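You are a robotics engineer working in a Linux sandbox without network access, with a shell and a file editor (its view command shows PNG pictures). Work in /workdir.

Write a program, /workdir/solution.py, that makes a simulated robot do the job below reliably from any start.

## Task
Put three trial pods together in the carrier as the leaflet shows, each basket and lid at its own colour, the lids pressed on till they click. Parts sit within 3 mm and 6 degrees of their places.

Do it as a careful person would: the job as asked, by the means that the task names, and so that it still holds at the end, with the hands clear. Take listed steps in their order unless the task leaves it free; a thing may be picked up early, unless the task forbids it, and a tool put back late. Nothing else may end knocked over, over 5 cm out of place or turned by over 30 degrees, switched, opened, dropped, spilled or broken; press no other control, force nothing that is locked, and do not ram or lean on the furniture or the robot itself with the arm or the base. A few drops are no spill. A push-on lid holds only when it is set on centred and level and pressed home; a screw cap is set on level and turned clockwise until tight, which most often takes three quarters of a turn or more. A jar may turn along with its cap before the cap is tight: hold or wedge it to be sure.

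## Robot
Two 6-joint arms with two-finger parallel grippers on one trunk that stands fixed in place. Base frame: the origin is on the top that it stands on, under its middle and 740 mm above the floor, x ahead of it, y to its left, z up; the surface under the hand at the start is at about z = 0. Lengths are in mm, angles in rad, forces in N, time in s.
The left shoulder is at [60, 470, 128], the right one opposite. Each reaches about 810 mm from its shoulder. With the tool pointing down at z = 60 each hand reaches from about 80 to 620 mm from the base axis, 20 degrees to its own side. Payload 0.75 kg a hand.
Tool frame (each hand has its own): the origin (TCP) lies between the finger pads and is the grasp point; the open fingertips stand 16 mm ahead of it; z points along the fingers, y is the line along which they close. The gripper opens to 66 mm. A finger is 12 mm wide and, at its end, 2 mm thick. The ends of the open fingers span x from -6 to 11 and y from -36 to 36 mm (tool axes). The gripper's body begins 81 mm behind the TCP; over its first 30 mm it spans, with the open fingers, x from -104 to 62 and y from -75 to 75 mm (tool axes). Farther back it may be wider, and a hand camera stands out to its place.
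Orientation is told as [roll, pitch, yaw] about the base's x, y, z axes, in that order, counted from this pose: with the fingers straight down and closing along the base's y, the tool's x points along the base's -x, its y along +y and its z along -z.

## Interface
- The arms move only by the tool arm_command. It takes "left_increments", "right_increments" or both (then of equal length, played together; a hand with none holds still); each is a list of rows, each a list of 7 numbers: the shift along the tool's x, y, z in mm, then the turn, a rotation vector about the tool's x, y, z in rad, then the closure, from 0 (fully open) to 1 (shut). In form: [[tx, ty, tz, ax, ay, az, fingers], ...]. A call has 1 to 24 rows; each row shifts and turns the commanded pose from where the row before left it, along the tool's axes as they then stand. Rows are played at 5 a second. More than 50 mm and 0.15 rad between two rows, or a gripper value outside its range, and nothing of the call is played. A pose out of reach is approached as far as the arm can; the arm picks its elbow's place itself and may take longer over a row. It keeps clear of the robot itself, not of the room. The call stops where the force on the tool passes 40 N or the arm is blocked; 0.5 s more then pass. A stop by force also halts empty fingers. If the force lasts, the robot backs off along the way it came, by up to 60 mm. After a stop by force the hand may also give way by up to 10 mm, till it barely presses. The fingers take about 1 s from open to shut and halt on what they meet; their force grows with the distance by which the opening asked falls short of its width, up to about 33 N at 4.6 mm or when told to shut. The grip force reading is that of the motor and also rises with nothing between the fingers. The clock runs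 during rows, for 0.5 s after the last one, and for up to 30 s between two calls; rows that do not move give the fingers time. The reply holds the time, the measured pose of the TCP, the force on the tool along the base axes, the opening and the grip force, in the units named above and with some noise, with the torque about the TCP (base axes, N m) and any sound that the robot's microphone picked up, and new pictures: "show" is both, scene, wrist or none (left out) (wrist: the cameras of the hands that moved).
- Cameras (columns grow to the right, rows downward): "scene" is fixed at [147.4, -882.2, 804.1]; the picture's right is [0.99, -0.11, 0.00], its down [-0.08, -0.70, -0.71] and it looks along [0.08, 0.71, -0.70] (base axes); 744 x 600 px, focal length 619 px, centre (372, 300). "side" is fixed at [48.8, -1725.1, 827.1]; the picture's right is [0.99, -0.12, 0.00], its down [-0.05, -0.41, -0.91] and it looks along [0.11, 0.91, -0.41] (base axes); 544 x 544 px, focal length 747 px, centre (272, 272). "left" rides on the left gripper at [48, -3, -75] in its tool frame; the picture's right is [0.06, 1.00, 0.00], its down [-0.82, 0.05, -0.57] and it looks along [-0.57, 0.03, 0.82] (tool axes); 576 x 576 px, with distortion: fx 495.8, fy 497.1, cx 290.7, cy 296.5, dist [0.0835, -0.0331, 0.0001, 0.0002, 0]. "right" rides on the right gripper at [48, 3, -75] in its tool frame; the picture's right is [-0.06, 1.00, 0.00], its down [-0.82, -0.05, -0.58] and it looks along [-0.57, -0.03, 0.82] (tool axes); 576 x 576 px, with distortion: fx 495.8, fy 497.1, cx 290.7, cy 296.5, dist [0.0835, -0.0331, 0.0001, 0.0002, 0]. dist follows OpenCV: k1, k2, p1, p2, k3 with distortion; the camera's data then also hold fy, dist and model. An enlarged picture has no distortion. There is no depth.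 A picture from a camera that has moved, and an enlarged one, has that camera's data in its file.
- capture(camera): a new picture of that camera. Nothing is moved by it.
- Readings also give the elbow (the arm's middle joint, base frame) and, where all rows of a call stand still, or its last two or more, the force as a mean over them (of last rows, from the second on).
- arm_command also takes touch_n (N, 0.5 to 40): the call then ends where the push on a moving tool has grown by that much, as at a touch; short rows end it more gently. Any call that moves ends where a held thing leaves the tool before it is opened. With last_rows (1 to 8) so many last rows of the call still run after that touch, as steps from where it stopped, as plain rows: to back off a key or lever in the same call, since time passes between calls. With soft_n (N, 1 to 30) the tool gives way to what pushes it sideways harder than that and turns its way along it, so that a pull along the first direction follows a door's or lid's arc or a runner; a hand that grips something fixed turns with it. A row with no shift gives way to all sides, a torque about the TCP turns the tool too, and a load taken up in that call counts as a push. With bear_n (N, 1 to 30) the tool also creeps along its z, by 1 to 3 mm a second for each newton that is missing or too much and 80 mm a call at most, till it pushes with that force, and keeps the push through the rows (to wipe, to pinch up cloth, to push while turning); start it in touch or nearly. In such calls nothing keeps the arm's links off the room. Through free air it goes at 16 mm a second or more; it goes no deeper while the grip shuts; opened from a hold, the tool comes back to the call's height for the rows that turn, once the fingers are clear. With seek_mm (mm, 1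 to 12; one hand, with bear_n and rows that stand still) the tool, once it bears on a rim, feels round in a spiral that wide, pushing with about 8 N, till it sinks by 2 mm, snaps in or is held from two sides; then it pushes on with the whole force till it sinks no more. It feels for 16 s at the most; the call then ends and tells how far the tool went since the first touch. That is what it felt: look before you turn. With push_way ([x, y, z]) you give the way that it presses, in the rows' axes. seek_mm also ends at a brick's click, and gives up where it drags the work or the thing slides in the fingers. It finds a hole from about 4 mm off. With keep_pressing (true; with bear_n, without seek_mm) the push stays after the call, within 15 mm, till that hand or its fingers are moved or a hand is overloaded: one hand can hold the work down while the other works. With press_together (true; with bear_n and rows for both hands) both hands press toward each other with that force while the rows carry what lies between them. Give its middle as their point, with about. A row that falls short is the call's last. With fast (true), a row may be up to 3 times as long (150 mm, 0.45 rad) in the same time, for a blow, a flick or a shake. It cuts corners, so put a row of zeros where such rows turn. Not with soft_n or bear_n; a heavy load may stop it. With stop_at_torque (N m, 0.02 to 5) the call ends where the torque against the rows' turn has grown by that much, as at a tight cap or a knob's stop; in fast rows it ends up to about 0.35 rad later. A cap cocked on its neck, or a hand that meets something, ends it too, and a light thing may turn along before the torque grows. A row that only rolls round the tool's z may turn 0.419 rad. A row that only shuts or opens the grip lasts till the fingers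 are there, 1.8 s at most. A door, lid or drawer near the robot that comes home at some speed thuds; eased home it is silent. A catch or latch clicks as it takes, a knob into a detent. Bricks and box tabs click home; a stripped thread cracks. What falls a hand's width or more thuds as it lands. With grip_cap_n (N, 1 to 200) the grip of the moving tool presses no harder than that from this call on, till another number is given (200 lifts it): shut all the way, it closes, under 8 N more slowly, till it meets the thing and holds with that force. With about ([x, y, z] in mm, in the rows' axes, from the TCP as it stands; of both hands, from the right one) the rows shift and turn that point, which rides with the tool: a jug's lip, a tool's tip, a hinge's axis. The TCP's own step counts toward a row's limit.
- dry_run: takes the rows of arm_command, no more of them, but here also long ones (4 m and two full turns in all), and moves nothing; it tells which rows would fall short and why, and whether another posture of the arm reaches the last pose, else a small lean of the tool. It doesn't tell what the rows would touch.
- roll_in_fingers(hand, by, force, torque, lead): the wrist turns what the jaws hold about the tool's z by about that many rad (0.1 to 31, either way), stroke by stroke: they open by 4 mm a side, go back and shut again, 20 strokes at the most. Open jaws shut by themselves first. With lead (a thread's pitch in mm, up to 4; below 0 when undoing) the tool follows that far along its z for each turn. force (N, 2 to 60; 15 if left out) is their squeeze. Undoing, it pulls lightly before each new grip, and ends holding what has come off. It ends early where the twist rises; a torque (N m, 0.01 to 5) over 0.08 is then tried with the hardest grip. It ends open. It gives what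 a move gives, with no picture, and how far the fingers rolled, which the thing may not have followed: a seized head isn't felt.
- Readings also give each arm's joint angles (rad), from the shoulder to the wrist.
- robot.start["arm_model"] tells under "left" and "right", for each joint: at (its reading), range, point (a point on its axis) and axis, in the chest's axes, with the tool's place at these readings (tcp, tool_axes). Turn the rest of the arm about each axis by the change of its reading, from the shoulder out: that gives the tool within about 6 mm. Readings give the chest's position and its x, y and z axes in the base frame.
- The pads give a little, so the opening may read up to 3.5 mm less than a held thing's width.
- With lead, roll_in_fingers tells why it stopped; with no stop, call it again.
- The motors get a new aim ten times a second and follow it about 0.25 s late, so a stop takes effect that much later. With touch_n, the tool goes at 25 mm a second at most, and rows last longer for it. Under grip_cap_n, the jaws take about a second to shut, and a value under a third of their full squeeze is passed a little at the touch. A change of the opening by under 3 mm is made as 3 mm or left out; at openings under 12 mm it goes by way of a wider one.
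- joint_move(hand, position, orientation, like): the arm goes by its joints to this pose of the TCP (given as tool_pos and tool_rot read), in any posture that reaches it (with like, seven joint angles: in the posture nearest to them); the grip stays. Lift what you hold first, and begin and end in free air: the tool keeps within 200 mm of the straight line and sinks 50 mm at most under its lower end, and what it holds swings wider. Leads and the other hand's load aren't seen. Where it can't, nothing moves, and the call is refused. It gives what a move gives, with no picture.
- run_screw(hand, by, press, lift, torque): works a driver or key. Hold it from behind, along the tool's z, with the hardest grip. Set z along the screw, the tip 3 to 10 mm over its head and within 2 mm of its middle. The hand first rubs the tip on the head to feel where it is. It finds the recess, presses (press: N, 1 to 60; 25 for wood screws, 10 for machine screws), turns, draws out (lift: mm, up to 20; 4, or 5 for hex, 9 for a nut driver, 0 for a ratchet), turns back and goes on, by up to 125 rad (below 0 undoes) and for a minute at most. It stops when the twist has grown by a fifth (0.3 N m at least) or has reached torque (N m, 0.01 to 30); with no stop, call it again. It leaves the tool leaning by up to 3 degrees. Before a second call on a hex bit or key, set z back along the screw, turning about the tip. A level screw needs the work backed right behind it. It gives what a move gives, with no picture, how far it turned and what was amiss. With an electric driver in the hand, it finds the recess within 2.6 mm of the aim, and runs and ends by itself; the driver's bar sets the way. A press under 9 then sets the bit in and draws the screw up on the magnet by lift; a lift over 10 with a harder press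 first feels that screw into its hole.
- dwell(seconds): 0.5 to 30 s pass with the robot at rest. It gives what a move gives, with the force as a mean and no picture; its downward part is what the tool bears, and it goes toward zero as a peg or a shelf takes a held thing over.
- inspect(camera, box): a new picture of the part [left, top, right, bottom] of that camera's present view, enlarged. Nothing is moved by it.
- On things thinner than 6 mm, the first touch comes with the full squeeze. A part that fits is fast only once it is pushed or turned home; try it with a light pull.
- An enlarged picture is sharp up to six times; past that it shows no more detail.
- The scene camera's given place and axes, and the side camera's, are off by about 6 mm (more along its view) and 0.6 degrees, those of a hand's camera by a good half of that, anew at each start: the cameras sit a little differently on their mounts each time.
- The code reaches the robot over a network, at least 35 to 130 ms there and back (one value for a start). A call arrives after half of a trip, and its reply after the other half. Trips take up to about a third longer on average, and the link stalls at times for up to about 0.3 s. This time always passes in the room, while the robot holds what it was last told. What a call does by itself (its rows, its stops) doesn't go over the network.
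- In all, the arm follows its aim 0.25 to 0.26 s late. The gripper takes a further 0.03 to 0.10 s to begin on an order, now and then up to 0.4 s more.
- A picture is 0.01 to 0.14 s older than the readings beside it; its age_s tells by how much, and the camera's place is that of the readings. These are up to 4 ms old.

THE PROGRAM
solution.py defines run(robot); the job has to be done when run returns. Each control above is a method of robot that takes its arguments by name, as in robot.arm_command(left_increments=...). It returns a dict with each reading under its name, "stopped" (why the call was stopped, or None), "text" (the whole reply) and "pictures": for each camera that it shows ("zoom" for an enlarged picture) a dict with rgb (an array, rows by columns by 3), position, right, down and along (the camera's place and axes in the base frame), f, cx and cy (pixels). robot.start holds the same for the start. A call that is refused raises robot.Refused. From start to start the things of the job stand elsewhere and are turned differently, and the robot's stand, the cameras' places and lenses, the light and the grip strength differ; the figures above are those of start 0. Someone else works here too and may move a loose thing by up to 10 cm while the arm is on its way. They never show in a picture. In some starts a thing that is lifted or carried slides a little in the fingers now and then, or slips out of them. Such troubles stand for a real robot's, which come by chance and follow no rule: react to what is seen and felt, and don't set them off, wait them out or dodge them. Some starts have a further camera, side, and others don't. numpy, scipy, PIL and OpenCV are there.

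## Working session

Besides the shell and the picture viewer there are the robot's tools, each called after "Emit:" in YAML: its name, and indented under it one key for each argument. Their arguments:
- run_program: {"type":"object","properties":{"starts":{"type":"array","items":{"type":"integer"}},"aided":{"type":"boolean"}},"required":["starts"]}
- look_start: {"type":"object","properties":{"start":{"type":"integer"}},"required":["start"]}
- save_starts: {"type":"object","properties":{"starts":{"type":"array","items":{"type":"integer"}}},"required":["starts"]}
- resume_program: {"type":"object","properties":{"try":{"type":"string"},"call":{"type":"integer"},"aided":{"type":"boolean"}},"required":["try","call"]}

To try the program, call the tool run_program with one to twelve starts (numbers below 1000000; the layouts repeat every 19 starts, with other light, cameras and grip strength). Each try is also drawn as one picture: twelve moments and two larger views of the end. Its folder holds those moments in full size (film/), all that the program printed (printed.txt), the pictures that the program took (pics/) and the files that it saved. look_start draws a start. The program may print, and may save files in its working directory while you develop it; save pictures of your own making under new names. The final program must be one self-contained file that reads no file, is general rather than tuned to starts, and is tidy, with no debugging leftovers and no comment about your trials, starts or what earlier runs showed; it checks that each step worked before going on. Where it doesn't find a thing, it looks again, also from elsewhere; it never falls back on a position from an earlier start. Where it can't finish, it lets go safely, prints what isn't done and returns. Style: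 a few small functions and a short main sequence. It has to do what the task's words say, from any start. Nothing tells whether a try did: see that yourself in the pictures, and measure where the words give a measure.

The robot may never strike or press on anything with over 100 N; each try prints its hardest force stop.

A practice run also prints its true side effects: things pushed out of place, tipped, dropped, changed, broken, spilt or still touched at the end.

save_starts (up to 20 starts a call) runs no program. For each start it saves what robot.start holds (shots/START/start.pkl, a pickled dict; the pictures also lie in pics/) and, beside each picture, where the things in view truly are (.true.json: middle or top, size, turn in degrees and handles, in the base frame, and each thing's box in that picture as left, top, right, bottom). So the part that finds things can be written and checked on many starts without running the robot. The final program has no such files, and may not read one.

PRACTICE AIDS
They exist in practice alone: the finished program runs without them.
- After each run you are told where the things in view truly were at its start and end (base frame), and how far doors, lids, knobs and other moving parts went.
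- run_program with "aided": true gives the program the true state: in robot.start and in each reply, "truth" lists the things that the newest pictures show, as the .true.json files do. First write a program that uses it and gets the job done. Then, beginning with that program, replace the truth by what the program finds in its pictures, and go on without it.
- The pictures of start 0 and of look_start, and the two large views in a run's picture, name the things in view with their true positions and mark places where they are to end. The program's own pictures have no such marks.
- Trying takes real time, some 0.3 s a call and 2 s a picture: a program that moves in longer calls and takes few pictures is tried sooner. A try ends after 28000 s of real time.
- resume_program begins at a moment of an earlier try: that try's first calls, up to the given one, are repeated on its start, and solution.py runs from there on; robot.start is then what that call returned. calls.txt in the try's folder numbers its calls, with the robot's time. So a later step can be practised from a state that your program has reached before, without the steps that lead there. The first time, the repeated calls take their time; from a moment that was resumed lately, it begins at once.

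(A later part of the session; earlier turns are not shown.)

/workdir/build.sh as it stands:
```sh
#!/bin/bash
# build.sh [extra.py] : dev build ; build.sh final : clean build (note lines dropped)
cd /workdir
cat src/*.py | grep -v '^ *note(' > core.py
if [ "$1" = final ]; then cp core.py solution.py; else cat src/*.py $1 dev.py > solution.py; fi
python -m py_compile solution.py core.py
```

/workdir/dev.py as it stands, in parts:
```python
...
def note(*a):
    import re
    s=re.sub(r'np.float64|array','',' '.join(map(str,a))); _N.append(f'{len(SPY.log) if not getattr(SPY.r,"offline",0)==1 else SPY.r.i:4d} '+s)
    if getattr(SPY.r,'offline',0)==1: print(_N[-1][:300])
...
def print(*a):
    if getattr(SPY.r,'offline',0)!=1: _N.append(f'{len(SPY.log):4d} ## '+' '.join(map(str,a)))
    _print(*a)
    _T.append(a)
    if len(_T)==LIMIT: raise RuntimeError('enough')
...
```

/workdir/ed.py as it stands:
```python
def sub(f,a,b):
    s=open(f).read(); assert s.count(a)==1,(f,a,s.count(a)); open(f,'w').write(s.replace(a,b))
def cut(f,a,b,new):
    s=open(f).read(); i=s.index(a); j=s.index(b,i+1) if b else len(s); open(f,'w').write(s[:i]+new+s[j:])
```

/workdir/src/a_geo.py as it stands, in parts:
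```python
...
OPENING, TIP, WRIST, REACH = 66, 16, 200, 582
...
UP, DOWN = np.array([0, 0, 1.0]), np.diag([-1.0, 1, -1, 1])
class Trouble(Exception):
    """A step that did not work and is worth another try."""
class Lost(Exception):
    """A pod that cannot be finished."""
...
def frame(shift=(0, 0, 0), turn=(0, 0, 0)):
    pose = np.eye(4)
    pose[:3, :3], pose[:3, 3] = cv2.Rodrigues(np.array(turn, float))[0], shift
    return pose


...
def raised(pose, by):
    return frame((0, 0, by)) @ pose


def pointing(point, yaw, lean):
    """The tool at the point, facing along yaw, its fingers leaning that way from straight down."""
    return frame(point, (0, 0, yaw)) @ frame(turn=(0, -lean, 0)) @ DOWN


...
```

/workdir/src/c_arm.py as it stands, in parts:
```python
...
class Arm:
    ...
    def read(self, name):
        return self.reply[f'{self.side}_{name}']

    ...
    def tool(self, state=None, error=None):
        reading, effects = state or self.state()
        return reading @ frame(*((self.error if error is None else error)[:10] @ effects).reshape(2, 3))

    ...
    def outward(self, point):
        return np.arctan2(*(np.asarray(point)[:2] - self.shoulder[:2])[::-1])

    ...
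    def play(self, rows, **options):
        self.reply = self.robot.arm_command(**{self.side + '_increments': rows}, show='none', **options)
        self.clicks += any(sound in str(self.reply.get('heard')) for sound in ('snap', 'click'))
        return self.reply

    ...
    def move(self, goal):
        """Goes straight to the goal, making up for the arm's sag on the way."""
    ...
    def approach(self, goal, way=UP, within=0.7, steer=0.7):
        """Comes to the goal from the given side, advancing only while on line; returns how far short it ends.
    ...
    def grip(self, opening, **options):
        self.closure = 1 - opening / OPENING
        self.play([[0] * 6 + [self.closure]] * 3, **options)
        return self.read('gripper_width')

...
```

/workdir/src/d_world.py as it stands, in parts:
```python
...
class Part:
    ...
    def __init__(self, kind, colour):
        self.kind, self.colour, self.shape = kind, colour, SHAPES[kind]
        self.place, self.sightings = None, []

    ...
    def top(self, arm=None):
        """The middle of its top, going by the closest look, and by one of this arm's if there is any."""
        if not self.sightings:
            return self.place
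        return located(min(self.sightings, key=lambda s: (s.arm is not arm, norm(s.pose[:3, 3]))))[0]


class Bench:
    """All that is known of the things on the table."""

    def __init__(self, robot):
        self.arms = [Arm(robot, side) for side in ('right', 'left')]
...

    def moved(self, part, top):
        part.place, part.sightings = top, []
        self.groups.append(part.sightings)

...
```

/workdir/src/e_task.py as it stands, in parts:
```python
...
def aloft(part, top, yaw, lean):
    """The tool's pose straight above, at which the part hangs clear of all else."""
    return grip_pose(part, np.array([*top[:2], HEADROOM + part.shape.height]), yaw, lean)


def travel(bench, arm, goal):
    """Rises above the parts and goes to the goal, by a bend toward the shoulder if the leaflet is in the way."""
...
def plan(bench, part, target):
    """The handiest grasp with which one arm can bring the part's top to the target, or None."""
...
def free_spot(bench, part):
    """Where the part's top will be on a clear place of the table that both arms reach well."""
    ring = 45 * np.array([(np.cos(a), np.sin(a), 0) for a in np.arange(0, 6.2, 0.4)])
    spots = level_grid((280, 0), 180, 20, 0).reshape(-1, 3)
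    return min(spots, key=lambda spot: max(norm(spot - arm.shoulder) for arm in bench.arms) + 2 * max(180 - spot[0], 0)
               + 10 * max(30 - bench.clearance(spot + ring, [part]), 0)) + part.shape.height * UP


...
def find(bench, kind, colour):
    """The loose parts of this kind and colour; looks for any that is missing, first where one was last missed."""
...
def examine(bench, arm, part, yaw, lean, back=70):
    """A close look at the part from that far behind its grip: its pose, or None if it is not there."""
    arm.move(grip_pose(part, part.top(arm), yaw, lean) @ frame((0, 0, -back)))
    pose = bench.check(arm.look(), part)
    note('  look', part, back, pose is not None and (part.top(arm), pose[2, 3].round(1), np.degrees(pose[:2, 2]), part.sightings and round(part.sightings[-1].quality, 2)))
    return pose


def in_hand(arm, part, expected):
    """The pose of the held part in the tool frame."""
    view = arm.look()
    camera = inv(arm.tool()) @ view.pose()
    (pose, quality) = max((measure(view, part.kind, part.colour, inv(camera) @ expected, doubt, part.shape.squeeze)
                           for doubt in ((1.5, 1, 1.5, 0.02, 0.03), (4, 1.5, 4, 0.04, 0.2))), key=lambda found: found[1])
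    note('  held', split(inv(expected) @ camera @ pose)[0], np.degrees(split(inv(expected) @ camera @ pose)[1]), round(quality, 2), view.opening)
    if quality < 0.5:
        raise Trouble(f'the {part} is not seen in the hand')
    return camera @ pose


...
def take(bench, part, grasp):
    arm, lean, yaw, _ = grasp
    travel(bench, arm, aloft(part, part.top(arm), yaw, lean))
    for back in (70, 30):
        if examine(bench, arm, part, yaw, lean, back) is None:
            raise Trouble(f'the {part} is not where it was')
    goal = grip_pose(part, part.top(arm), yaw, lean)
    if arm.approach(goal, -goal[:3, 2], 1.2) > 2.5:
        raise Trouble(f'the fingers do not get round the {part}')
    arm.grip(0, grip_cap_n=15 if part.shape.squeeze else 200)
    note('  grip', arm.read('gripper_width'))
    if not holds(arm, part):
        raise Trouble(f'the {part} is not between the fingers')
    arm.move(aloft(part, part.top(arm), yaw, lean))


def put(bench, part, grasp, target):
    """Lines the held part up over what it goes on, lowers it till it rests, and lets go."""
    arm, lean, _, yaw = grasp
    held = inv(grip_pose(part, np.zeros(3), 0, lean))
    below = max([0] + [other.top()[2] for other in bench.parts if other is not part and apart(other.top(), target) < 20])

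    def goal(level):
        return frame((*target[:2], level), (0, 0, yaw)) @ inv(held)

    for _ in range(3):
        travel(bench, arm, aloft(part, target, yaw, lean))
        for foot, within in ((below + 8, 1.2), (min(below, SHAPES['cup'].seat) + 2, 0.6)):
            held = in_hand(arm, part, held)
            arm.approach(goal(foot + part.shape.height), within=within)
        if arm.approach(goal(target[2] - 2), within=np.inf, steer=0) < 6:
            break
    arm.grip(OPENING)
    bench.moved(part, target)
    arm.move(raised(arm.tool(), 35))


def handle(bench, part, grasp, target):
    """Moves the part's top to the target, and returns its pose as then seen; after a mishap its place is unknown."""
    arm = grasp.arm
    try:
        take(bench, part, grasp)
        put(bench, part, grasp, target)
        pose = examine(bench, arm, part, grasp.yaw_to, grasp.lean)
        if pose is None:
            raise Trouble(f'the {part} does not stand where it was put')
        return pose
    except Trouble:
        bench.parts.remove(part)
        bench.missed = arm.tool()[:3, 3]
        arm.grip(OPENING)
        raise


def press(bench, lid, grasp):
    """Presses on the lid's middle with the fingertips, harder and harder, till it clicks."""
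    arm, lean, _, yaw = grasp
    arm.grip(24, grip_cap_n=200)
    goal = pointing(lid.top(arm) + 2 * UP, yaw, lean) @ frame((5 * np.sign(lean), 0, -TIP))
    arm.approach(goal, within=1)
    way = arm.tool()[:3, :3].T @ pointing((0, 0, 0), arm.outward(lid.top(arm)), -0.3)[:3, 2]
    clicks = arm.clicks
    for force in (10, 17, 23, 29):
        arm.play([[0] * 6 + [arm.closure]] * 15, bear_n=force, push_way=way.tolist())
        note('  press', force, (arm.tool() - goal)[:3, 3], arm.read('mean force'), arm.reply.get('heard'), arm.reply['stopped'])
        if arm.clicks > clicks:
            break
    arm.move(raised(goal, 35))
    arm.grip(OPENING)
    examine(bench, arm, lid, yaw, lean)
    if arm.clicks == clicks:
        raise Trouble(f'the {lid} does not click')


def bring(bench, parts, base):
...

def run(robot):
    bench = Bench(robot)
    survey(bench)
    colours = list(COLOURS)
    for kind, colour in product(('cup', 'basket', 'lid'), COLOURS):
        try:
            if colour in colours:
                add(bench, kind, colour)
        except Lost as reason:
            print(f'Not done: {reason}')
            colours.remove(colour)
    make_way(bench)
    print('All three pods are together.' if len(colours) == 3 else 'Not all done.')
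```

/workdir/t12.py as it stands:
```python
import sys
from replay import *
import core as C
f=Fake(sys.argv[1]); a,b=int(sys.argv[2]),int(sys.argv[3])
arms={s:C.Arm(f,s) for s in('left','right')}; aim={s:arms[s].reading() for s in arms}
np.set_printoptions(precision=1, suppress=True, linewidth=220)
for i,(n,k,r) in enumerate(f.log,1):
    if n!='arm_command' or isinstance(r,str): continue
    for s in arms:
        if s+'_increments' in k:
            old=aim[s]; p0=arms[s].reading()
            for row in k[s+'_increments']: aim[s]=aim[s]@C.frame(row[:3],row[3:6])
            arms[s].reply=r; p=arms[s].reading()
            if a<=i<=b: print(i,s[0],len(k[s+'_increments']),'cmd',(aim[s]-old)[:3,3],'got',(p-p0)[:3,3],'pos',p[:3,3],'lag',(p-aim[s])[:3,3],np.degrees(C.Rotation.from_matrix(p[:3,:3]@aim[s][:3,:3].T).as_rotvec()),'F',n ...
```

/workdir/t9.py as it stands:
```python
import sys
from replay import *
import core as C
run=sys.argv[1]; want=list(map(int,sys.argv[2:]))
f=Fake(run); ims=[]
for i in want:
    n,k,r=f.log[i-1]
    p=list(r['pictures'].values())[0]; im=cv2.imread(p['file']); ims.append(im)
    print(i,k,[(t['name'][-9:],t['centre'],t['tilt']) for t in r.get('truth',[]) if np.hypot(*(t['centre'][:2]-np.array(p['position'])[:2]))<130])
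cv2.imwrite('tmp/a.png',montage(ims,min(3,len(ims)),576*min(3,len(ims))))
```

```bash
cd /workdir && awk '/plan blue lid/{p=1} p' runs/017_start2/notes.txt | cut -c1-170; echo; awk '/plan blue lid/{p=1} p' runs/017_start1/notes.txt | cut -c1-170 | head -40
```

```text
 327 plan blue lid [262.8 -48.6  16. ] -> [ 410.  -184.7   71.5] right lean 0.0 turns [0. 0.] cost 0.0 dry 2
 330   look blue lid 70 (([262.9, -49. ,  16. ]), (16.7), ([0.7, 0.2]), (0.99))
 332   look blue lid 30 (([262.9, -48.8,  16. ]), (16.3), ([0.6, 0.1]), (0.99))
 336    approach 4 left -1.2 [-0.4 -1.4  0. ] push 1.2 2
 337   grip 53.8
 341   held [ 0.6 -0.5  1.9] [ 0.5 -0.5 -0. ] 0.85 53.8
 346    approach 5 left 0.3 [-0.3  0.6  0. ] push 1.7 2
 347   held [ 0.1  0.1 -0.3] [-0.3 -0.4 -0. ] 0.86 53.8
 351    approach 4 left 0.2 [-0.2  0.1  0. ] push 1.4 2
 353    approach 2 left 1.6 [0.2 0.3 0. ] push 6.0 2.1
 358   look blue lid 70 (([ 410.1, -184.4,   71.5]), (71.6), ([0.5, 0.1]), (0.97))
 365    approach 6 left -2.4 [-0.3 -0.8  0. ] push 1.0 2.2
 366   press 10 [-0.4 -0.8 -2.9] [0.7, 0.7, 11.79] None None
 367   press 17 [-0.7 -1.  -2.9] [0.25, 0.57, 18.0] None None
 368   press 23 [-0.7 -1.  -3.1] [-1.32, -0.38, 25.03] None None
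 369   press 29 [-0.8 -1.  -3.1] [-2.42, -1.09, 31.59] None None
 374   look blue lid 70 (([ 409.9, -184.3,   71.5]), (71.5), ([0.3, 0. ]), (0.97))
 374 ## the blue lid does not click; trying again
 376 plan blue lid [ 409.9 -184.3   71.5] -> [ 410.1 -184.7   71.5] right lean 0.0 turns [0. 0.] cost 0.0 dry 2
 379   look blue lid 70 (([ 409.9, -184.5,   71.5]), (71.6), ([ 0.3, -0. ]), (0.97))
 381   look blue lid 30 (([ 410.1, -184.4,   71.5]), (71.8), ([0.5, 0.1]), (0.97))
 386    approach 5 left -0.3 [-0.1  0.2  0. ] push 2.2 2.3
 387   grip 53.9
 391   held [-0.2 -0.5  1. ] [ 0.4 -0.7  0. ] 0.9 53.9
 397    approach 6 left -0.9 [-0.3  1.1  0. ] push 0.4 2
 398   held [-0.   0.   0.1] [-0.   0.1  0. ] 0.93 53.9
 403    approach 5 left -1.0 [ 0.  -0.7  0. ] push 0.6 2
 406    approach 3 left 1.9 [-0.   0.8  0. ] push 8.3 2
 411   look blue lid 70 (([ 410.3, -184.3,   71.5]), (71.5), ([0.4, 0.1]), (0.98))
 418    approach 6 left -0.2 [-0.1  0.8  0. ] push 2.4 2
 419   press 10 [-0.8  0.  -3. ] [-1.04, -0.39, 11.2] None None
 420   press 17 [-1.1 -0.2 -3.2] [-1.12, -0.08, 18.46] None None
 421   press 23 [-1.2 -0.2 -3.3] [-1.17, -0.15, 25.1] None None
 422   press 29 [-1.3 -0.4 -3.2] [-2.67, -0.88, 31.74] None None
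 427   look blue lid 70 (([ 410.3, -184.3,   71.5]), (71.5), ([0.4, 0.2]), (0.98))
 427 ## the blue lid does not click; trying again

 354 plan blue lid [111.3 -68.6  16. ] -> [ 308.3 -190.3   71.5] right lean 0.0 turns [0. 0.] cost 0.0 dry 2
 358   look blue lid 70 (([111.2, -68.7,  16. ]), (15.6), ([0.1, 0.3]), (0.97))
 360   look blue lid 30 (([111.2, -68.9,  16. ]), (15.5), ([0. , 0.4]), (0.99))
 364    approach 4 left -0.1 [-0.5  0.8  0. ] push 1.8 2
 365   grip 54.0
 370   held [-0.8 -0.   0.3] [-0.1  0.1  0. ] 0.92 54.0
 374    approach 4 left 0.3 [ 1.1 -0.1  0. ] push 1.8 2
 375   held [ 0.   0.  -0.1] [-0.1 -0.2  0. ] 0.92 54.0
 380    approach 5 left -0.9 [-0.1  0.1  0. ] push 1.3 2.7
 381    approach 1 left 5.4 [0.7 0.8 0. ] push 7.8 2
 386   look blue lid 70 (([ 309.9, -188.2,   71.5]), (73.4), ([2.1, 4.2]), (0.96))
 386 ## the blue lid is not seated; trying again
 388 plan blue lid [ 309.9 -188.2   71.5] -> [ 308.2 -190.3   71.5] right lean 0.0 turns [0. 0.] cost 0.0 dry 2
 393   look blue lid 70 (([ 310. , -187.9,   71.5]), (73.6), ([2. , 4.2]), (0.96))
 396   look blue lid 30 (([ 310.2, -187.9,   71.5]), (73.7), ([2.1, 4.3]), (0.96))
 400    approach 4 left -1.1 [0.8 0.1 0. ] push 1.2 2
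 401   grip 53.7
 404   held [-3.8 -0.1  4.2] [-0.3  2.6  0. ] 0.89 53.7
 410    approach 6 left 0.0 [ 0.5 -0.6  0. ] push 2.2 2.7
 411   held [-0.4  0.1  0.1] [-0.3 -1.   0. ] 0.91 53.7
 419    approach 8 left -3.1 [ 0.3 -0.2  0. ] push 0.3 2.2
 421    approach 2 left 2.7 [ 1. -0.  0.] push 8.7 2
 425   look blue lid 70 (([ 308.1, -191.2,   71.5]), (72.4), ([0.1, 0.1]), (0.95))
 431    approach 5 left 0.2 [ 0.4 -0.1  0. ] push 2.0 2.6
 432   press 10 [ 0.5 -0.6 -2.3] [-0.14, -0.42, 11.59] None None
 433   press 17 [ 0.9 -0.3 -3.7] [-0.75, -1.04, 18.51] snap None
 438   look blue lid 70 (([ 307.9, -192.3,   71.5]), (71.1), ([0.2, 0.2]), (0.98))
 440 plan brown lid [130.3  95.5  16. ] -> [ 308.7 -101.    71.5] right lean 0.2 turns [0. 0.] cost 0.6 dry 2
 445   look brown lid 70 (([130.6,  95.3,  16. ]), (15.3), ([-0.1,  0.2]), (0.99))
 448   look brown lid 30 (([130.7,  95.1,  16. ]), (15.2), ([-0.3,  0.2]), (1.0))
 454    approach 6 left -1.3 [ 0.3 -1.5 -0.3] push -0.7 2
 455   grip 54.3
 460   held [ 1.7 -0.   1.1] [-0.4 -0.1  0. ] 0.97 54.3
 466    approach 6 left -1.9 [ 0.7 -1.1  0. ] push 0.8 2
 467   held [ 0.1 -0.  -0.1] [ 0.1 -0.1  0. ] 0.92 54.3
 478    approach 11 left -3.1 [0.8 0.  0. ] push 0.5 2
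 481    approach 3 left 2.5 [0.6 0.4 0. ] push 11.8 2
 486   look brown lid 70 (([ 308.4, -101.8,   71.5]), (72.4), ([ 0.3, -0. ]), (0.93))
 493    approach 6 left 0.2 [0.1 1.3 0. ] push 2.8 2.8
 494   press 10 [ 0.   1.4 -0.3] [-0.33, -0.83, 11.72] None None
```

```bash
cd /workdir && python t9.py runs/017_start2 358 374 427 | cut -c1-400; python t12.py runs/017_start2 352 373 | cut -c1-200; python - <<'E'
import pickle
for run,ii in (('017_start2',(357,365,366,369,373)),('017_start0',(351,360,361,362,367))):
    D=pickle.load(open(f'/workdir/runs/{run}/log.pkl','rb'))
    for i in ii:
        n,k,r=D['log'][i-1]
        print(run,i,[(t['name'][:12],t['centre'],t['tilt'],t['foot_top_z']) for t in r.get('truth',[]) if abs(t['centre'][0]-410)<9 and abs(t['centre'][1]+190)<9])
D=pickle.load(open(f'/workdir/runs/017_start2/log.pkl','rb')); print(D['log'][368][2]['text'][:300], D['log'][368][2]['text'][-500:])
E
ls runs/017_start2 runs/017_start2/film
```

```text
358 {'camera': 'right'} [('y pod cup', [410.0, -190.0, 36.0], 0), ('er basket', [410.0, -100.0, 47.0], 0), ('y pod cup', [410.0, -100.0, 36.0], 0), ('er basket', [410.0, -190.0, 47.0], 0), ('e pod lid', [410.0, -190.0, 63.0], 0)]
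374 {'camera': 'right'} [('y pod cup', [410.0, -190.0, 36.0], 0), ('er basket', [410.0, -100.0, 47.0], 0), ('y pod cup', [410.0, -100.0, 36.0], 0), ('er basket', [410.0, -190.0, 47.0], 0), ('e pod lid', [410.0, -190.0, 63.0], 0)]
427 {'camera': 'right'} [('y pod cup', [410.0, -190.0, 36.0], 0), ('er basket', [410.0, -100.0, 47.0], 0), ('y pod cup', [410.0, -100.0, 36.0], 0), ('er basket', [409.0, -190.0, 47.0], 0), ('e pod lid', [410.0, -190.0, 63.0], 0)]
352 r 4 cmd [-0.  -0.  -4.2] got [-0.3 -0.1 -3.9] pos [ 416.1 -188.5   75.7] lag [1.7 1.5 4.8] [ 0.4 -0.3  0.4] F [1.4 1.3 2.1] 53.8  
353 r 4 cmd [-0. -0. -3.] got [ 0.6  0.5 -2.2] pos [ 416.7 -188.    73.5] lag [2.4 2.  5.6] [ 0.5 -0.5  0.4] F [1.1 1.6 6. ] 53.8  
354 r 3 cmd [0. 0. 0.] got [-0.4 -0.6 -1. ] pos [ 416.3 -188.6   72.5] lag [2.  1.4 4.6] [ 0.3 -0.4  0. ] F [ 0.2 -0.3  2.4] 65.8  snap
355 r 5 cmd [ 0.3  0.2 35. ] got [-1.  -1.6 20.7] pos [ 415.3 -190.2   93.2] lag [ 0.7 -0.4 -9.7] [-0.9  0.8 -0.1] F [ 0.5  0.4 -2.9] 65.8  
356 r 4 cmd [ 1.   0.9 14.5] got [ 0.7  0.5 14. ] pos [ 416.  -189.7  107.2] lag [  0.4  -0.8 -10.2] [-0.9  1.1  0.3] F [ 0.8  0.7 -2.1] 65.8  
357 r 5 cmd [ 0.8  0.5 38.4] got [ 2.6  0.6 39.3] pos [ 418.6 -189.1  146.5] lag [ 2.2 -0.7 -9.3] [-0.8  0.9  0. ] F [ 1.1  1.  -1.5] 65.8  
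359 r 3 cmd [0. 0. 0.] got [ 0.1 -0.1  2.4] pos [ 418.7 -189.2  148.9] lag [ 2.3 -0.8 -6.9] [-0.5  0.8  0. ] F [ 2.4  2.4 -0.6] 24.2  
360 r 6 cmd [ -0.3   0.7 -32.5] got [  0.2   0.5 -20.2] pos [ 418.9 -188.7  128.7] lag [ 2.8 -1.   5.4] [ 0.5 -0.4  0.2] F [0.5 0.4 1.7] 24.2  
361 r 5 cmd [ -1.    0.1 -21.5] got [ -0.9   0.5 -21.8] pos [ 418.  -188.2  106.9] lag [ 2.9 -0.5  5.1] [ 0.6 -0.4 -0. ] F [0.5 0.4 1.4] 24.2  
362 r 4 cmd [-0.4 -0.1 -9.5] got [-0.3  0.  -9.6] pos [ 417.7 -188.2   97.3] lag [ 3.  -0.4  5.1] [ 0.4 -0.2  0. ] F [0.1 0.5 1.7] 24.2  
363 r 4 cmd [-0.1  0.  -4.3] got [ 0.2  0.3 -4.7] pos [ 417.9 -187.9   92.6] lag [ 3.3 -0.2  4.6] [ 0.3 -0.2 -0. ] F [0.7 0.9 2.2] 24.2  
364 r 4 cmd [-0.3 -0.1 -3. ] got [-0.4 -0.1 -2. ] pos [ 417.5 -188.    90.6] lag [ 3.2 -0.1  5.6] [ 0.4 -0.  -0.1] F [1.2 0.2 1.7] 24.2  
365 r 4 cmd [-0.  -0.  -1.1] got [-0.3 -0.8 -3.4] pos [ 417.2 -188.8   87.2] lag [ 3.  -0.9  3.3] [ 0.3 -0.2 -0.1] F [0.7 1.7 1. ] 24.2  
366 r 15 cmd [0. 0. 0.] got [-0.2  0.1 -0.5] pos [ 417.  -188.7   86.7] lag [ 2.8 -0.8  2.8] [ 0.9 -0.8  0.1] F [ 1.3  0.8 12.7] 24.2  
367 r 15 cmd [0. 0. 0.] got [-0.4  0.   0. ] pos [ 416.6 -188.7   86.7] lag [ 2.4 -0.8  2.8] [ 1.7 -1.7  0.2] F [-0.3  1.1 19.5] 24.2  
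368 r 15 cmd [0. 0. 0.] got [ 0.   0.  -0.1] pos [ 416.6 -188.7   86.6] lag [ 2.4 -0.8  2.7] [ 2.  -2.   0.2] F [-1.6 -0.7 24.9] 24.2  
369 r 15 cmd [0. 0. 0.] got [-0.2  0.1  0. ] pos [ 416.4 -188.6   86.6] lag [ 2.2 -0.7  2.7] [ 2.4 -2.5  0.3] F [-2.6 -1.9 33.2] 24.2  
370 r 5 cmd [ 2.5  2.6 37.7] got [-3.9 -4.1 11.9] pos [ 412.5 -192.7   98.5] lag [ -4.2  -7.4 -23.1] [ 0.3 -0.1  0.3] F [-4.3 -2.3 -0.2] 24.2  
371 r 4 cmd [ 5.2  4.3 26.2] got [ 5.8  3.8 15.6] pos [ 418.3 -188.9  114.1] lag [ -3.6  -7.9 -33.7] [-0.8  1.1  0.3] F [-0.2  1.4 -2.8] 24.2  
372 r 3 cmd [0. 0. 0.] got [-0.1  0.   1.3] pos [ 418.2 -188.9  115.4] lag [ -3.7  -7.9 -32.4] [-0.7  0.9  0.3] F [ 2.7  2.1 -0.3] 65.9  
373 r 5 cmd [-1.   0.1 30.4] got [-0.9  0.  28.2] pos [ 417.3 -188.9  143.6] lag [ -3.6  -8.1 -34.5] [-0.7  0.9  0.1] F [ 0.8  0.3 -2. ] 65.9  
017_start2 357 [('empty pod cu', [410.0, -190.0, 36.0], 0, [14.0, 59.0]), ('blue filter ', [410.0, -190.0, 47.0], 0, [27.0, 68.0]), ('blue pod lid', [410.0, -190.0, 63.0], 0, [56.0, 71.0])]
017_start2 365 [('empty pod cu', [410.0, -190.0, 36.0], 0, [14.0, 59.0]), ('blue filter ', [410.0, -190.0, 47.0], 0, [27.0, 68.0]), ('blue pod lid', [410.0, -190.0, 63.0], 0, [56.0, 71.0])]
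017_start2 366 [('empty pod cu', [410.0, -190.0, 36.0], 0, [14.0, 58.0]), ('blue filter ', [411.0, -190.0, 47.0], 0, [26.0, 67.0]), ('blue pod lid', [410.0, -190.0, 63.0], 0, [55.0, 71.0])]
017_start2 369 [('empty pod cu', [410.0, -190.0, 36.0], 0, [13.0, 58.0]), ('blue filter ', [411.0, -190.0, 47.0], 0, [26.0, 67.0]), ('blue pod lid', [410.0, -190.0, 63.0], 0, [55.0, 71.0])]
017_start2 373 [('empty pod cu', [410.0, -190.0, 36.0], 0, [14.0, 59.0]), ('blue filter ', [410.0, -190.0, 47.0], 0, [27.0, 68.0]), ('blue pod lid', [410.0, -190.0, 63.0], 0, [56.0, 71.0])]
017_start0 351 [('empty pod cu', [410.0, -190.0, 36.0], 0, [14.0, 59.0]), ('blue filter ', [409.0, -190.0, 47.0], 0, [27.0, 68.0]), ('blue pod lid', [410.0, -190.0, 63.0], 0, [56.0, 71.0])]
017_start0 360 [('empty pod cu', [410.0, -190.0, 36.0], 0, [13.0, 58.0]), ('blue filter ', [409.0, -190.0, 47.0], 0, [26.0, 67.0]), ('blue pod lid', [410.0, -189.0, 63.0], 1, [55.0, 71.0])]
017_start0 361 [('empty pod cu', [410.0, -190.0, 36.0], 0, [14.0, 58.0]), ('blue filter ', [410.0, -190.0, 47.0], 0, [26.0, 67.0]), ('blue pod lid', [410.0, -189.0, 62.0], 1, [54.0, 71.0])]
017_start0 362 [('empty pod cu', [410.0, -190.0, 36.0], 0, [13.0, 58.0]), ('blue filter ', [410.0, -190.0, 47.0], 0, [26.0, 67.0]), ('blue pod lid', [410.0, -190.0, 62.0], 0, [54.0, 70.0])]
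017_start0 367 [('empty pod cu', [410.0, -190.0, 36.0], 0, [14.0, 59.0]), ('blue filter ', [409.0, -189.0, 47.0], 0, [27.0, 68.0]), ('blue pod lid', [410.0, -190.0, 62.0], 0, [55.0, 70.0])]
clock: 506.0
left_tool_pos: [317.8, 469.1, 262.8]
left_tool_rot: [-0.009, -0.031, -0.005]
left_ft_force: [-0.3, 0.2, -0.1]
left_mean force: [-0.04, 0.0, -0.01]
left_torque: [0.0, 0.01, -0.01]
left_gripper_width: 65.9
left_gripper_force: 0.1
left_joint angles: [-0.003, -0.349, 0.0, 1.813, 0.009, 1.64 .4, -188.6, 86.6]
right_tool_rot: [-0.085, -0.038, 0.726]
right_ft_force: [-2.6, -1.9, 33.2]
right_mean force: [-2.42, -1.09, 31.59]
right_torque: [-0.15, 0.5, -0.07]
right_gripper_width: 24.2
right_gripper_force: 0.2
right_joint angles: [0.705, 0.368, 0.0, 1.546, -0.093, 1.19, 0.014]
right_elbow: [184.1, -364.0, 385.9]
right joints allow a turn about the tool's z of: [2.967, -2.967]
chest position: [-0.1, -0.1, 127.9]
chest axes: [[1.0, 0.0, 0.0004], [0.0, 1.0, -0.0002], [-0.0004, 0.0002, 1.0]]
runs/017_start2:
calls.txt
film
film.png
log.pkl
notes.txt
pics
printed.txt
solution.py

runs/017_start2/film:
00_0s.png
01_27s.png
02_66s.png
03_91s.png
04_117s.png
05_146s.png
06_194s.png
07_242s.png
08_300s.png
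09_370s.png
10_483s.png
11_587s.png
```

```bash
cd /workdir && python - <<'E'
import pickle
for run in ('017_start0','017_start1','017_start2'):
    D=pickle.load(open(f'/workdir/runs/{run}/log.pkl','rb'))
    print(run,[(i,r['heard'],{a:b for a,b in k.items() if 'incr' not in a}) for i,(n,k,r) in enumerate(D['log'],1) if isinstance(r,dict) and r.get('heard')])
for i in (351,352,353,354,355,387,388,391,398,406,407,408):
    n,k,r=D['log'][i-1]
    print(i,[(t['name'][:12],t['centre'],t['tilt'],t['foot_top_z']) for t in r.get('truth',[]) if abs(t['centre'][0]-410)<19 and abs(t['centre'][1]+190)<19])
print(D['log'][353][2]['text'][-300:])
E
python t9.py runs/017_start2 347 358 391 | cut -c1-400
```

```text
017_start0 [(362, 'snap', {'show': 'none', 'bear_n': 23, 'push_way': [0.2956815992776925, 0.0008574898757597673, 0.9552861647483956]}), (415, 'snap', {'show': 'none', 'bear_n': 17, 'push_way': [0.298901813737991, -0.0001984980252344656, 0.9542838499852511]}), (463, 'snap', {'show': 'none', 'bear_n': 17, 'push_way': [0.47920296321065053, -0.0020642858580456128, 0.8777016912220392]})]
017_start1 [(433, 'snap', {'show': 'none', 'bear_n': 17, 'push_way': [0.2953077796564092, 0.004507411028293519, 0.9553915419974283]}), (495, 'snap', {'show': 'none', 'bear_n': 17, 'push_way': [0.48327623044949186, 0.0029780923423296515, 0.8754628581776216]}), (544, 'snap', {'show': 'none', 'bear_n': 23, 'push_way': [0.29030047293429323, 0.0020703101434301004, 0.9569333044836696]})]
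017_start2 [(354, 'snap', {'show': 'none'})]
351 [('empty pod cu', [410.0, -190.0, 36.0], 0, [14.0, 59.0]), ('blue filter ', [410.0, -190.0, 47.0], 0, [27.0, 68.0]), ('blue pod lid', [410.0, -190.0, 69.0], 1, [61.0, 77.0])]
352 [('empty pod cu', [410.0, -190.0, 36.0], 0, [14.0, 59.0]), ('blue filter ', [410.0, -190.0, 47.0], 0, [27.0, 68.0]), ('blue pod lid', [410.0, -190.0, 65.0], 1, [57.0, 73.0])]
353 [('empty pod cu', [410.0, -190.0, 36.0], 0, [14.0, 59.0]), ('blue filter ', [411.0, -190.0, 47.0], 0, [26.0, 68.0]), ('blue pod lid', [410.0, -190.0, 63.0], 0, [55.0, 71.0])]
354 [('empty pod cu', [410.0, -190.0, 36.0], 0, [14.0, 59.0]), ('blue filter ', [410.0, -190.0, 47.0], 0, [27.0, 68.0]), ('blue pod lid', [410.0, -190.0, 63.0], 0, [56.0, 71.0])]
355 [('empty pod cu', [410.0, -190.0, 36.0], 0, [14.0, 59.0]), ('blue filter ', [410.0, -190.0, 47.0], 0, [27.0, 68.0]), ('blue pod lid', [410.0, -190.0, 63.0], 0, [56.0, 71.0])]
387 [('empty pod cu', [410.0, -190.0, 36.0], 0, [14.0, 59.0]), ('blue filter ', [410.0, -190.0, 47.0], 0, [26.0, 68.0]), ('blue pod lid', [410.0, -190.0, 63.0], 0, [55.0, 71.0])]
388 [('empty pod cu', [407.0, -192.0, 67.0], 0, [45.0, 90.0]), ('blue filter ', [408.0, -192.0, 78.0], 0, [57.0, 99.0]), ('blue pod lid', [407.0, -192.0, 94.0], 0, [86.0, 102.0])]
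391 [('empty pod cu', [410.0, -190.0, 82.0], 2, [59.0, 106.0]), ('blue filter ', [410.0, -190.0, 93.0], 2, [72.0, 115.0]), ('blue pod lid', [410.0, -191.0, 109.0], 2, [101.0, 118.0])]
398 [('empty pod cu', [410.0, -189.0, 56.0], 1, [33.0, 79.0]), ('blue filter ', [410.0, -189.0, 67.0], 1, [45.0, 88.0]), ('blue pod lid', [410.0, -190.0, 83.0], 1, [74.0, 91.0])]
406 [('empty pod cu', [410.0, -190.0, 36.0], 1, [13.0, 59.0]), ('blue filter ', [410.0, -190.0, 47.0], 1, [26.0, 68.0]), ('blue pod lid', [410.0, -190.0, 63.0], 1, [55.0, 72.0])]
407 [('empty pod cu', [410.0, -190.0, 36.0], 0, [14.0, 59.0]), ('blue filter ', [410.0, -190.0, 47.0], 0, [27.0, 68.0]), ('blue pod lid', [410.0, -190.0, 63.0], 0, [56.0, 71.0])]
408 [('empty pod cu', [410.0, -190.0, 36.0], 0, [14.0, 59.0]), ('blue filter ', [410.0, -190.0, 47.0], 0, [27.0, 68.0]), ('blue pod lid', [410.0, -190.0, 63.0], 0, [56.0, 71.0])]
gripper_force: 0.0
right_joint angles: [0.705, 0.429, 0.0, 1.497, -0.087, 1.248, 0.017]
right_elbow: [196.0, -354.0, 376.0]
right joints allow a turn about the tool's z of: [2.967, -2.967]
chest position: [-0.1, -0.1, 127.9]
chest axes: [[1.0, 0.0, 0.0], [0.0, 1.0, 0.0], [0.0, 0.0, 1.0]]
heard: snap
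347 {'camera': 'right'} [('y pod cup', [410.0, -190.0, 36.0], 0), ('er basket', [410.0, -100.0, 47.0], 0), ('y pod cup', [410.0, -100.0, 36.0], 0), ('er basket', [410.0, -190.0, 47.0], 0), ('e pod lid', [410.0, -190.0, 84.0], 0)]
358 {'camera': 'right'} [('y pod cup', [410.0, -190.0, 36.0], 0), ('er basket', [410.0, -100.0, 47.0], 0), ('y pod cup', [410.0, -100.0, 36.0], 0), ('er basket', [410.0, -190.0, 47.0], 0), ('e pod lid', [410.0, -190.0, 63.0], 0)]
391 {'camera': 'right'} [('y pod cup', [410.0, -190.0, 82.0], 2), ('er basket', [410.0, -100.0, 47.0], 0), ('y pod cup', [410.0, -100.0, 36.0], 0), ('er basket', [410.0, -190.0, 93.0], 2), ('e pod lid', [410.0, -191.0, 109.0], 2)]
```

```bash
cd /workdir && grep "look.*basket 70.* 68" runs/017_start1/notes.txt | cut -c1-150; python t9.py runs/017_start1 $(grep "look.*basket 70.* 68" runs/017_start1/notes.txt | awk '{print $1}' | head -3) 370 375 386 | cut -c1-420
```

```text
 273   look blue basket 70 (([ 308.4, -190.4,   68. ]), (68.3), ([-0. ,  0.4]), (0.99))
 313   look brown basket 70 (([ 308.8, -100.9,   68. ]), (68.0), ([-0.3, -0.4]), (0.94))
 352   look teal basket 70 (([309.1, -10.8,  68. ]), (67.8), ([-0.1,  0.1]), (0.94))
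273 {'camera': 'right'} [('y pod cup', [310.0, -100.0, 36.0], 0), ('er basket', [304.0, -319.0, 21.0], 0), ('y pod cup', [310.0, -190.0, 36.0], 0), ('er basket', [310.0, -189.0, 47.0], 0)]
313 {'camera': 'right'} [('y pod cup', [310.0, -100.0, 36.0], 0), ('y pod cup', [310.0, -10.0, 36.0], 0), ('er basket', [310.0, -99.0, 47.0], 0), ('y pod cup', [310.0, -190.0, 36.0], 0), ('er basket', [310.0, -189.0, 47.0], 0)]
352 {'camera': 'right'} [('y pod cup', [310.0, -100.0, 36.0], 0), ('er basket', [310.0, -9.0, 47.0], 0), ('y pod cup', [310.0, -10.0, 36.0], 0), ('er basket', [310.0, -99.0, 47.0], 0)]
370 {'camera': 'right'} [('y pod cup', [310.0, -100.0, 36.0], 0), ('er basket', [310.0, -99.0, 47.0], 0), ('y pod cup', [310.0, -190.0, 36.0], 0), ('er basket', [310.0, -189.0, 47.0], 0), ('e pod lid', [307.0, -190.0, 111.0], 0)]
375 {'camera': 'right'} [('y pod cup', [310.0, -100.0, 36.0], 0), ('er basket', [310.0, -99.0, 47.0], 0), ('y pod cup', [310.0, -190.0, 36.0], 0), ('er basket', [310.0, -189.0, 47.0], 0), ('e pod lid', [311.0, -188.0, 83.0], 0)]
386 {'camera': 'right'} [('y pod cup', [310.0, -100.0, 36.0], 0), ('er basket', [310.0, -99.0, 47.0], 0), ('y pod cup', [310.0, -190.0, 36.0], 0), ('er basket', [310.0, -189.0, 47.0], 0), ('e pod lid', [311.0, -187.0, 65.0], 5)]
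```

View /workdir/tmp/a.png

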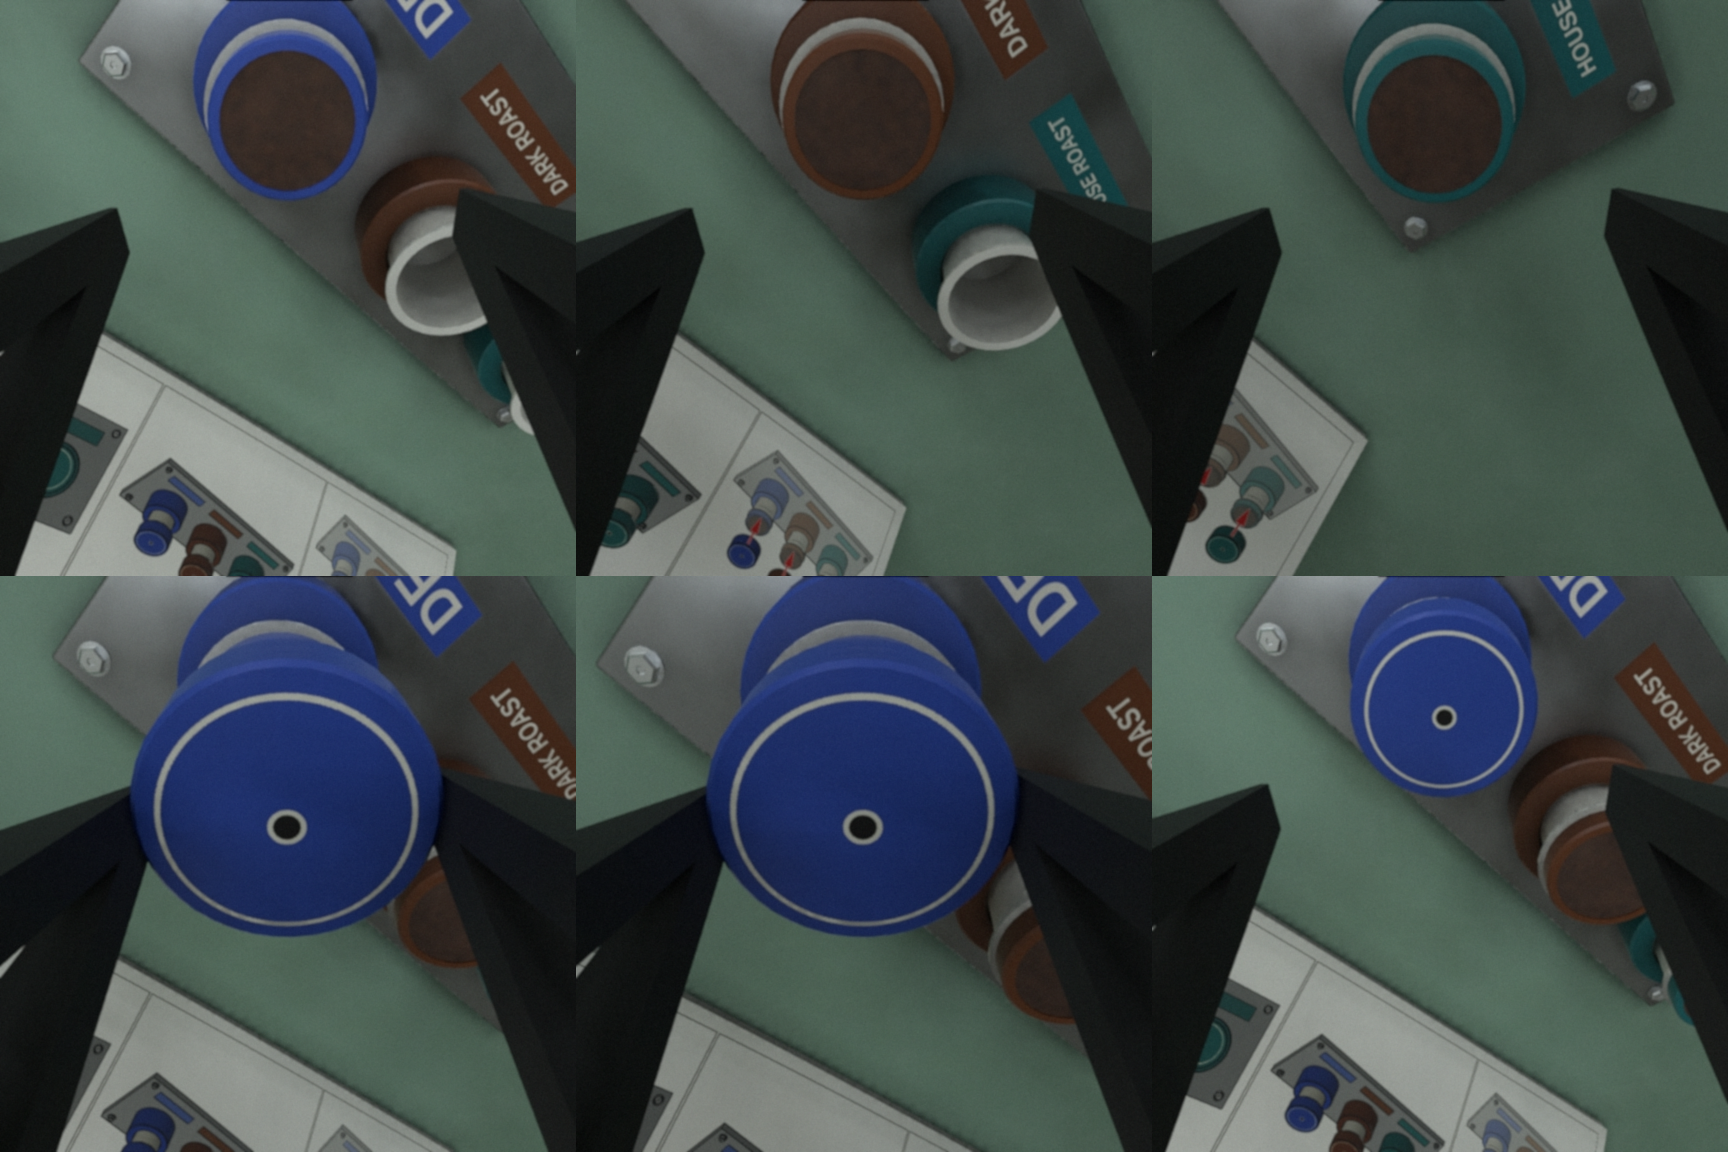

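```bash
cd /workdir && grep -B4 -A7 "not where" runs/017_start1/notes.txt runs/017_start2/notes.txt -h | cut -c1-200; cat > t14.py <<'E'
import sys,pickle,numpy as np
# when did things truly move while no gripper held them
for run in sys.argv[1:]:
    D=pickle.load(open(run+'/log.pkl','rb')); print(run); last={}
    for i,(n,k,r) in enumerate(D['log'],1):
        if not isinstance(r,dict): print(i,'REFUSED',n,r[:200]); continue
        if r.get('heard') or r.get('stopped'): print('  ',i,r.get('heard'),r.get('stopped'))
        for t in r.get('truth',[]):
            if t['tilt']>8 and last.get(t['name'])!=(t['centre'],t['tilt']): print('  ',i,t['name'],t['centre'],t['tilt']); last[t['name']]=(t['centre'],t['tilt'])
E
python t14.py runs/017_*
```

```text
  43 survey [('blue basket', [156.0, -339.0]), ('teal lid', [115.0, -221.0]), ('blue lid', [111.0, -68.0]), ('teal basket', [409.0, -321.0]), ('empty cup', [239.0, 221.0]), ('empty cup', [410.0, 104.0
  46 plan empty cup [410.1 104.4  45. ] -> [ 309.3 -190.    59. ] right lean 0.65 turns [0. 0.] cost 2.0 dry 2
  50   look blue socket 90 (([ 309.3, -190.7,   34. ]), (36.0), ([0.9, 1.2]), (0.82))
  56   look empty cup 70 False
  57 ## the empty cup is not where it was; trying again
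  65   search left [258.8 123. ] [('empty cup', ([347.5, 167. ,  45. ])), ('empty cup', ([238.6, 221.1,  45. ])), ('empty cup', ([375.9, 226.5,  45. ]))]
  67 plan empty cup [347.5 167.   45. ] -> [240. 120.  45.] left lean 0.0 turns [-0.6  0. ] cost 0.7 dry 2
  70   look empty cup 70 (([347.5, 166.9,  45. ]), (45.5), ([ 0.2, -0.1]), (0.99))
  72   look empty cup 30 (([347.4, 166.8,  45. ]), (45.1), ([ 0.1, -0.2]), (0.97))
  76    approach 4 left 0.5 [-1.2 -0.7  0. ] push 2.0 2.3
  77   grip 45.0
  81   held [ 1.1 -0.1  1.6] [ 0.4  0.5 -0. ] 0.91 45.0
--
 181    approach 4 left 0.6 [ 1.1 -0.9  0. ] push 3.7 3.7
 186   look empty cup 70 (([408. ,  -4.2,  59. ]), (57.9), ([ 0.1, -0.2]), (0.91))
 191 plan blue basket [ 292.4 -345.4   41. ] -> [ 408.4 -184.6   68. ] right lean 0.0 turns [0. 0.] cost 0.0 dry 2
 194   look blue basket 70 False
 195 ## the blue basket is not where it was; trying again
 197   search right [ 225.  -357.2] [('blue basket', ([ 270. , -415.4,   41. ]))]
 199 plan blue basket [ 270.  -415.4   41. ] -> [ 408.4 -184.6   68. ] right lean 0.0 turns [0. 0.] cost 0.0 dry 2
 202   look blue basket 70 (([ 269.4, -414.6,   41. ]), (42.0), ([0.6, 0.7]), (1.0))
 204   look blue basket 30 (([ 269.6, -414.8,   41. ]), (42.0), ([1. , 0.6]), (1.0))
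 208    approach 4 left 0.3 [ 0.  -0.3  0. ] push 2.0 2.1
 209   grip 44.8
 213   held [-0.1 -0.2  0.4] [-0.   1.4  0. ] 0.98 44.8
runs/017_start0
   362 snap None
   415 snap None
   463 snap None
runs/017_start1
   433 snap None
   495 snap None
   544 snap None
runs/017_start2
   354 snap None
```

```bash
cd /workdir && python - <<'E'
from ed import *
sub('src/d_world.py',"self.place, self.sightings = None, []","self.place, self.sightings, self.off_centre = None, [], np.zeros(3)")
sub('src/d_world.py',"""norm(s.pose[:3, 3]))))[0]

""","""norm(s.pose[:3, 3]))))[0]

    def seat(self, part, arm=None):
        \"\"\"Where that part's top belongs when it sits on this one.\"\"\"
        return np.array([*(self.top(arm) - self.off_centre)[:2], part.shape.seat])

""")
sub('src/d_world.py',"    def moved(self, part, top):","""    def lose(self, part, arm, how):
        \"\"\"Forgets a part that this arm has missed, and returns the trouble to be raised.\"\"\"
        self.parts.remove(part)
        self.missed = arm.tool()[:3, 3]
        return Trouble(f'the {part} {how}')

    def clicks(self):
        return sum(arm.clicks for arm in self.arms)

    def moved(self, part, top):""")
sub('src/e_task.py',"def in_hand(arm, part, expected)","def in_hand(bench, arm, part, expected)")
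sub('src/e_task.py',"raise Trouble(f'the {part} is not seen in the hand')","raise bench.lose(part, arm, 'is not seen in the hand')")
sub('src/e_task.py',"raise Trouble(f'the {part} is not where it was')","raise bench.lose(part, arm, 'is not where it was')")
sub('src/e_task.py',"held = in_hand(arm, part, held)","held = in_hand(bench, arm, part, held)")
sub('src/e_task.py',"lowers it till it rests, and lets go.","lowers it till it rests, lets go and looks at it.")
sub('src/e_task.py',"within=np.inf, steer=0) < 6:","within=np.inf, steer=0) < (4.5 if part.kind == 'lid' else 7):")
cut('src/e_task.py',"    arm.move(raised(arm.tool(), 35))\n\n\ndef handle","def run(robot)",'''    arm.move(raised(arm.tool(), 35))
    pose = examine(bench, arm, part, yaw, lean)
    if pose is None:
        raise bench.lose(part, arm, 'does not stand where it was put')
    return pose


def press(bench, lid, grasp):
    """Presses on the lid's middle with the fingertips, harder and harder, till it clicks."""
    arm, lean, _, yaw = grasp
    arm.grip(24, grip_cap_n=200)
    goal = pointing(lid.top(arm) + 2 * UP, yaw, lean) @ frame((5 * np.sign(lean), 0, -TIP))
    arm.approach(goal, within=1)
    way = arm.tool()[:3, :3].T @ pointing((0, 0, 0), arm.outward(lid.top(arm)), -0.3)[:3, 2]
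    clicks = arm.clicks
    for force in (10, 17, 23, 29):
        arm.play([[0] * 6 + [arm.closure]] * 15, bear_n=force, push_way=way.tolist())
        note('  press', force, (arm.tool() - goal)[:3, 3], arm.read('mean force'), arm.reply.get('heard'), arm.reply['stopped'])
        if arm.clicks > clicks:
            break
    arm.move(raised(goal, 35))
    arm.grip(OPENING)
    examine(bench, arm, lid, yaw, lean)


def choose(bench, parts, base):
    """One of the parts and a grasp that brings it to the base; if no one arm reaches both, it is first moved closer."""
    for part in parts:
        grasp = plan(bench, part, base.seat(part))
        if grasp:
            return part, grasp
    for part in parts:
        spot = free_spot(bench, part)
        grasp = plan(bench, part, spot)
        if grasp:
            take(bench, part, grasp)
            put(bench, part, grasp, spot)
            return part, plan(bench, part, base.seat(part))
    raise Lost(f'the {parts[0]} is out of reach')


def bring(bench, part, grasp, base):
    """Seats the part on the base, which the same arm has seen from close by."""
    arm, lean, _, yaw = grasp
    if not any(s.arm is arm and norm(s.pose[:3, 3]) < 220 for s in base.sightings):
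        travel(bench, arm, aloft(part, base.top(arm), yaw, lean))
        examine(bench, arm, base, yaw, lean, 90 if base.kind == 'socket' else 70)
    take(bench, part, grasp)
    pose = put(bench, part, grasp, base.seat(part, arm))
    off = part.top(arm) - base.seat(part, arm)
    note('  off', off)
    if norm(off) > 3.5 or norm(pose[:2, 2]) > 0.05:
        raise Trouble(f'the {part} is not seated')
    if part.kind == 'basket':
        part.off_centre = off


def add(bench, kind, colour):
    """Adds the next part to the pod of this colour."""
    pod, clicks = bench.pods[colour], bench.clicks()
    if not pod:
        pod += find(bench, 'socket', colour)[:1]
    for _ in range(4):
        try:
            part, grasp = choose(bench, find(bench, kind, colour), pod[-1])
            bring(bench, part, grasp, pod[-1])
            if kind == 'lid' and bench.clicks() == clicks:
                press(bench, part, grasp)
            if kind == 'lid' and bench.clicks() == clicks:
                raise Trouble(f'the {part} does not click')
            pod.append(part)
            return
        except Trouble as trouble:
            print(f'{trouble}; trying again')
            for arm in bench.arms:
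                if arm.closure:
                    arm.grip(OPENING)
    raise Lost(f'the {kind} of the {colour} pod is not in place')


''')
sub('dev.py',"LIMIT=3","LIMIT=5")
E
./build.sh
```

```text
(no output)
```

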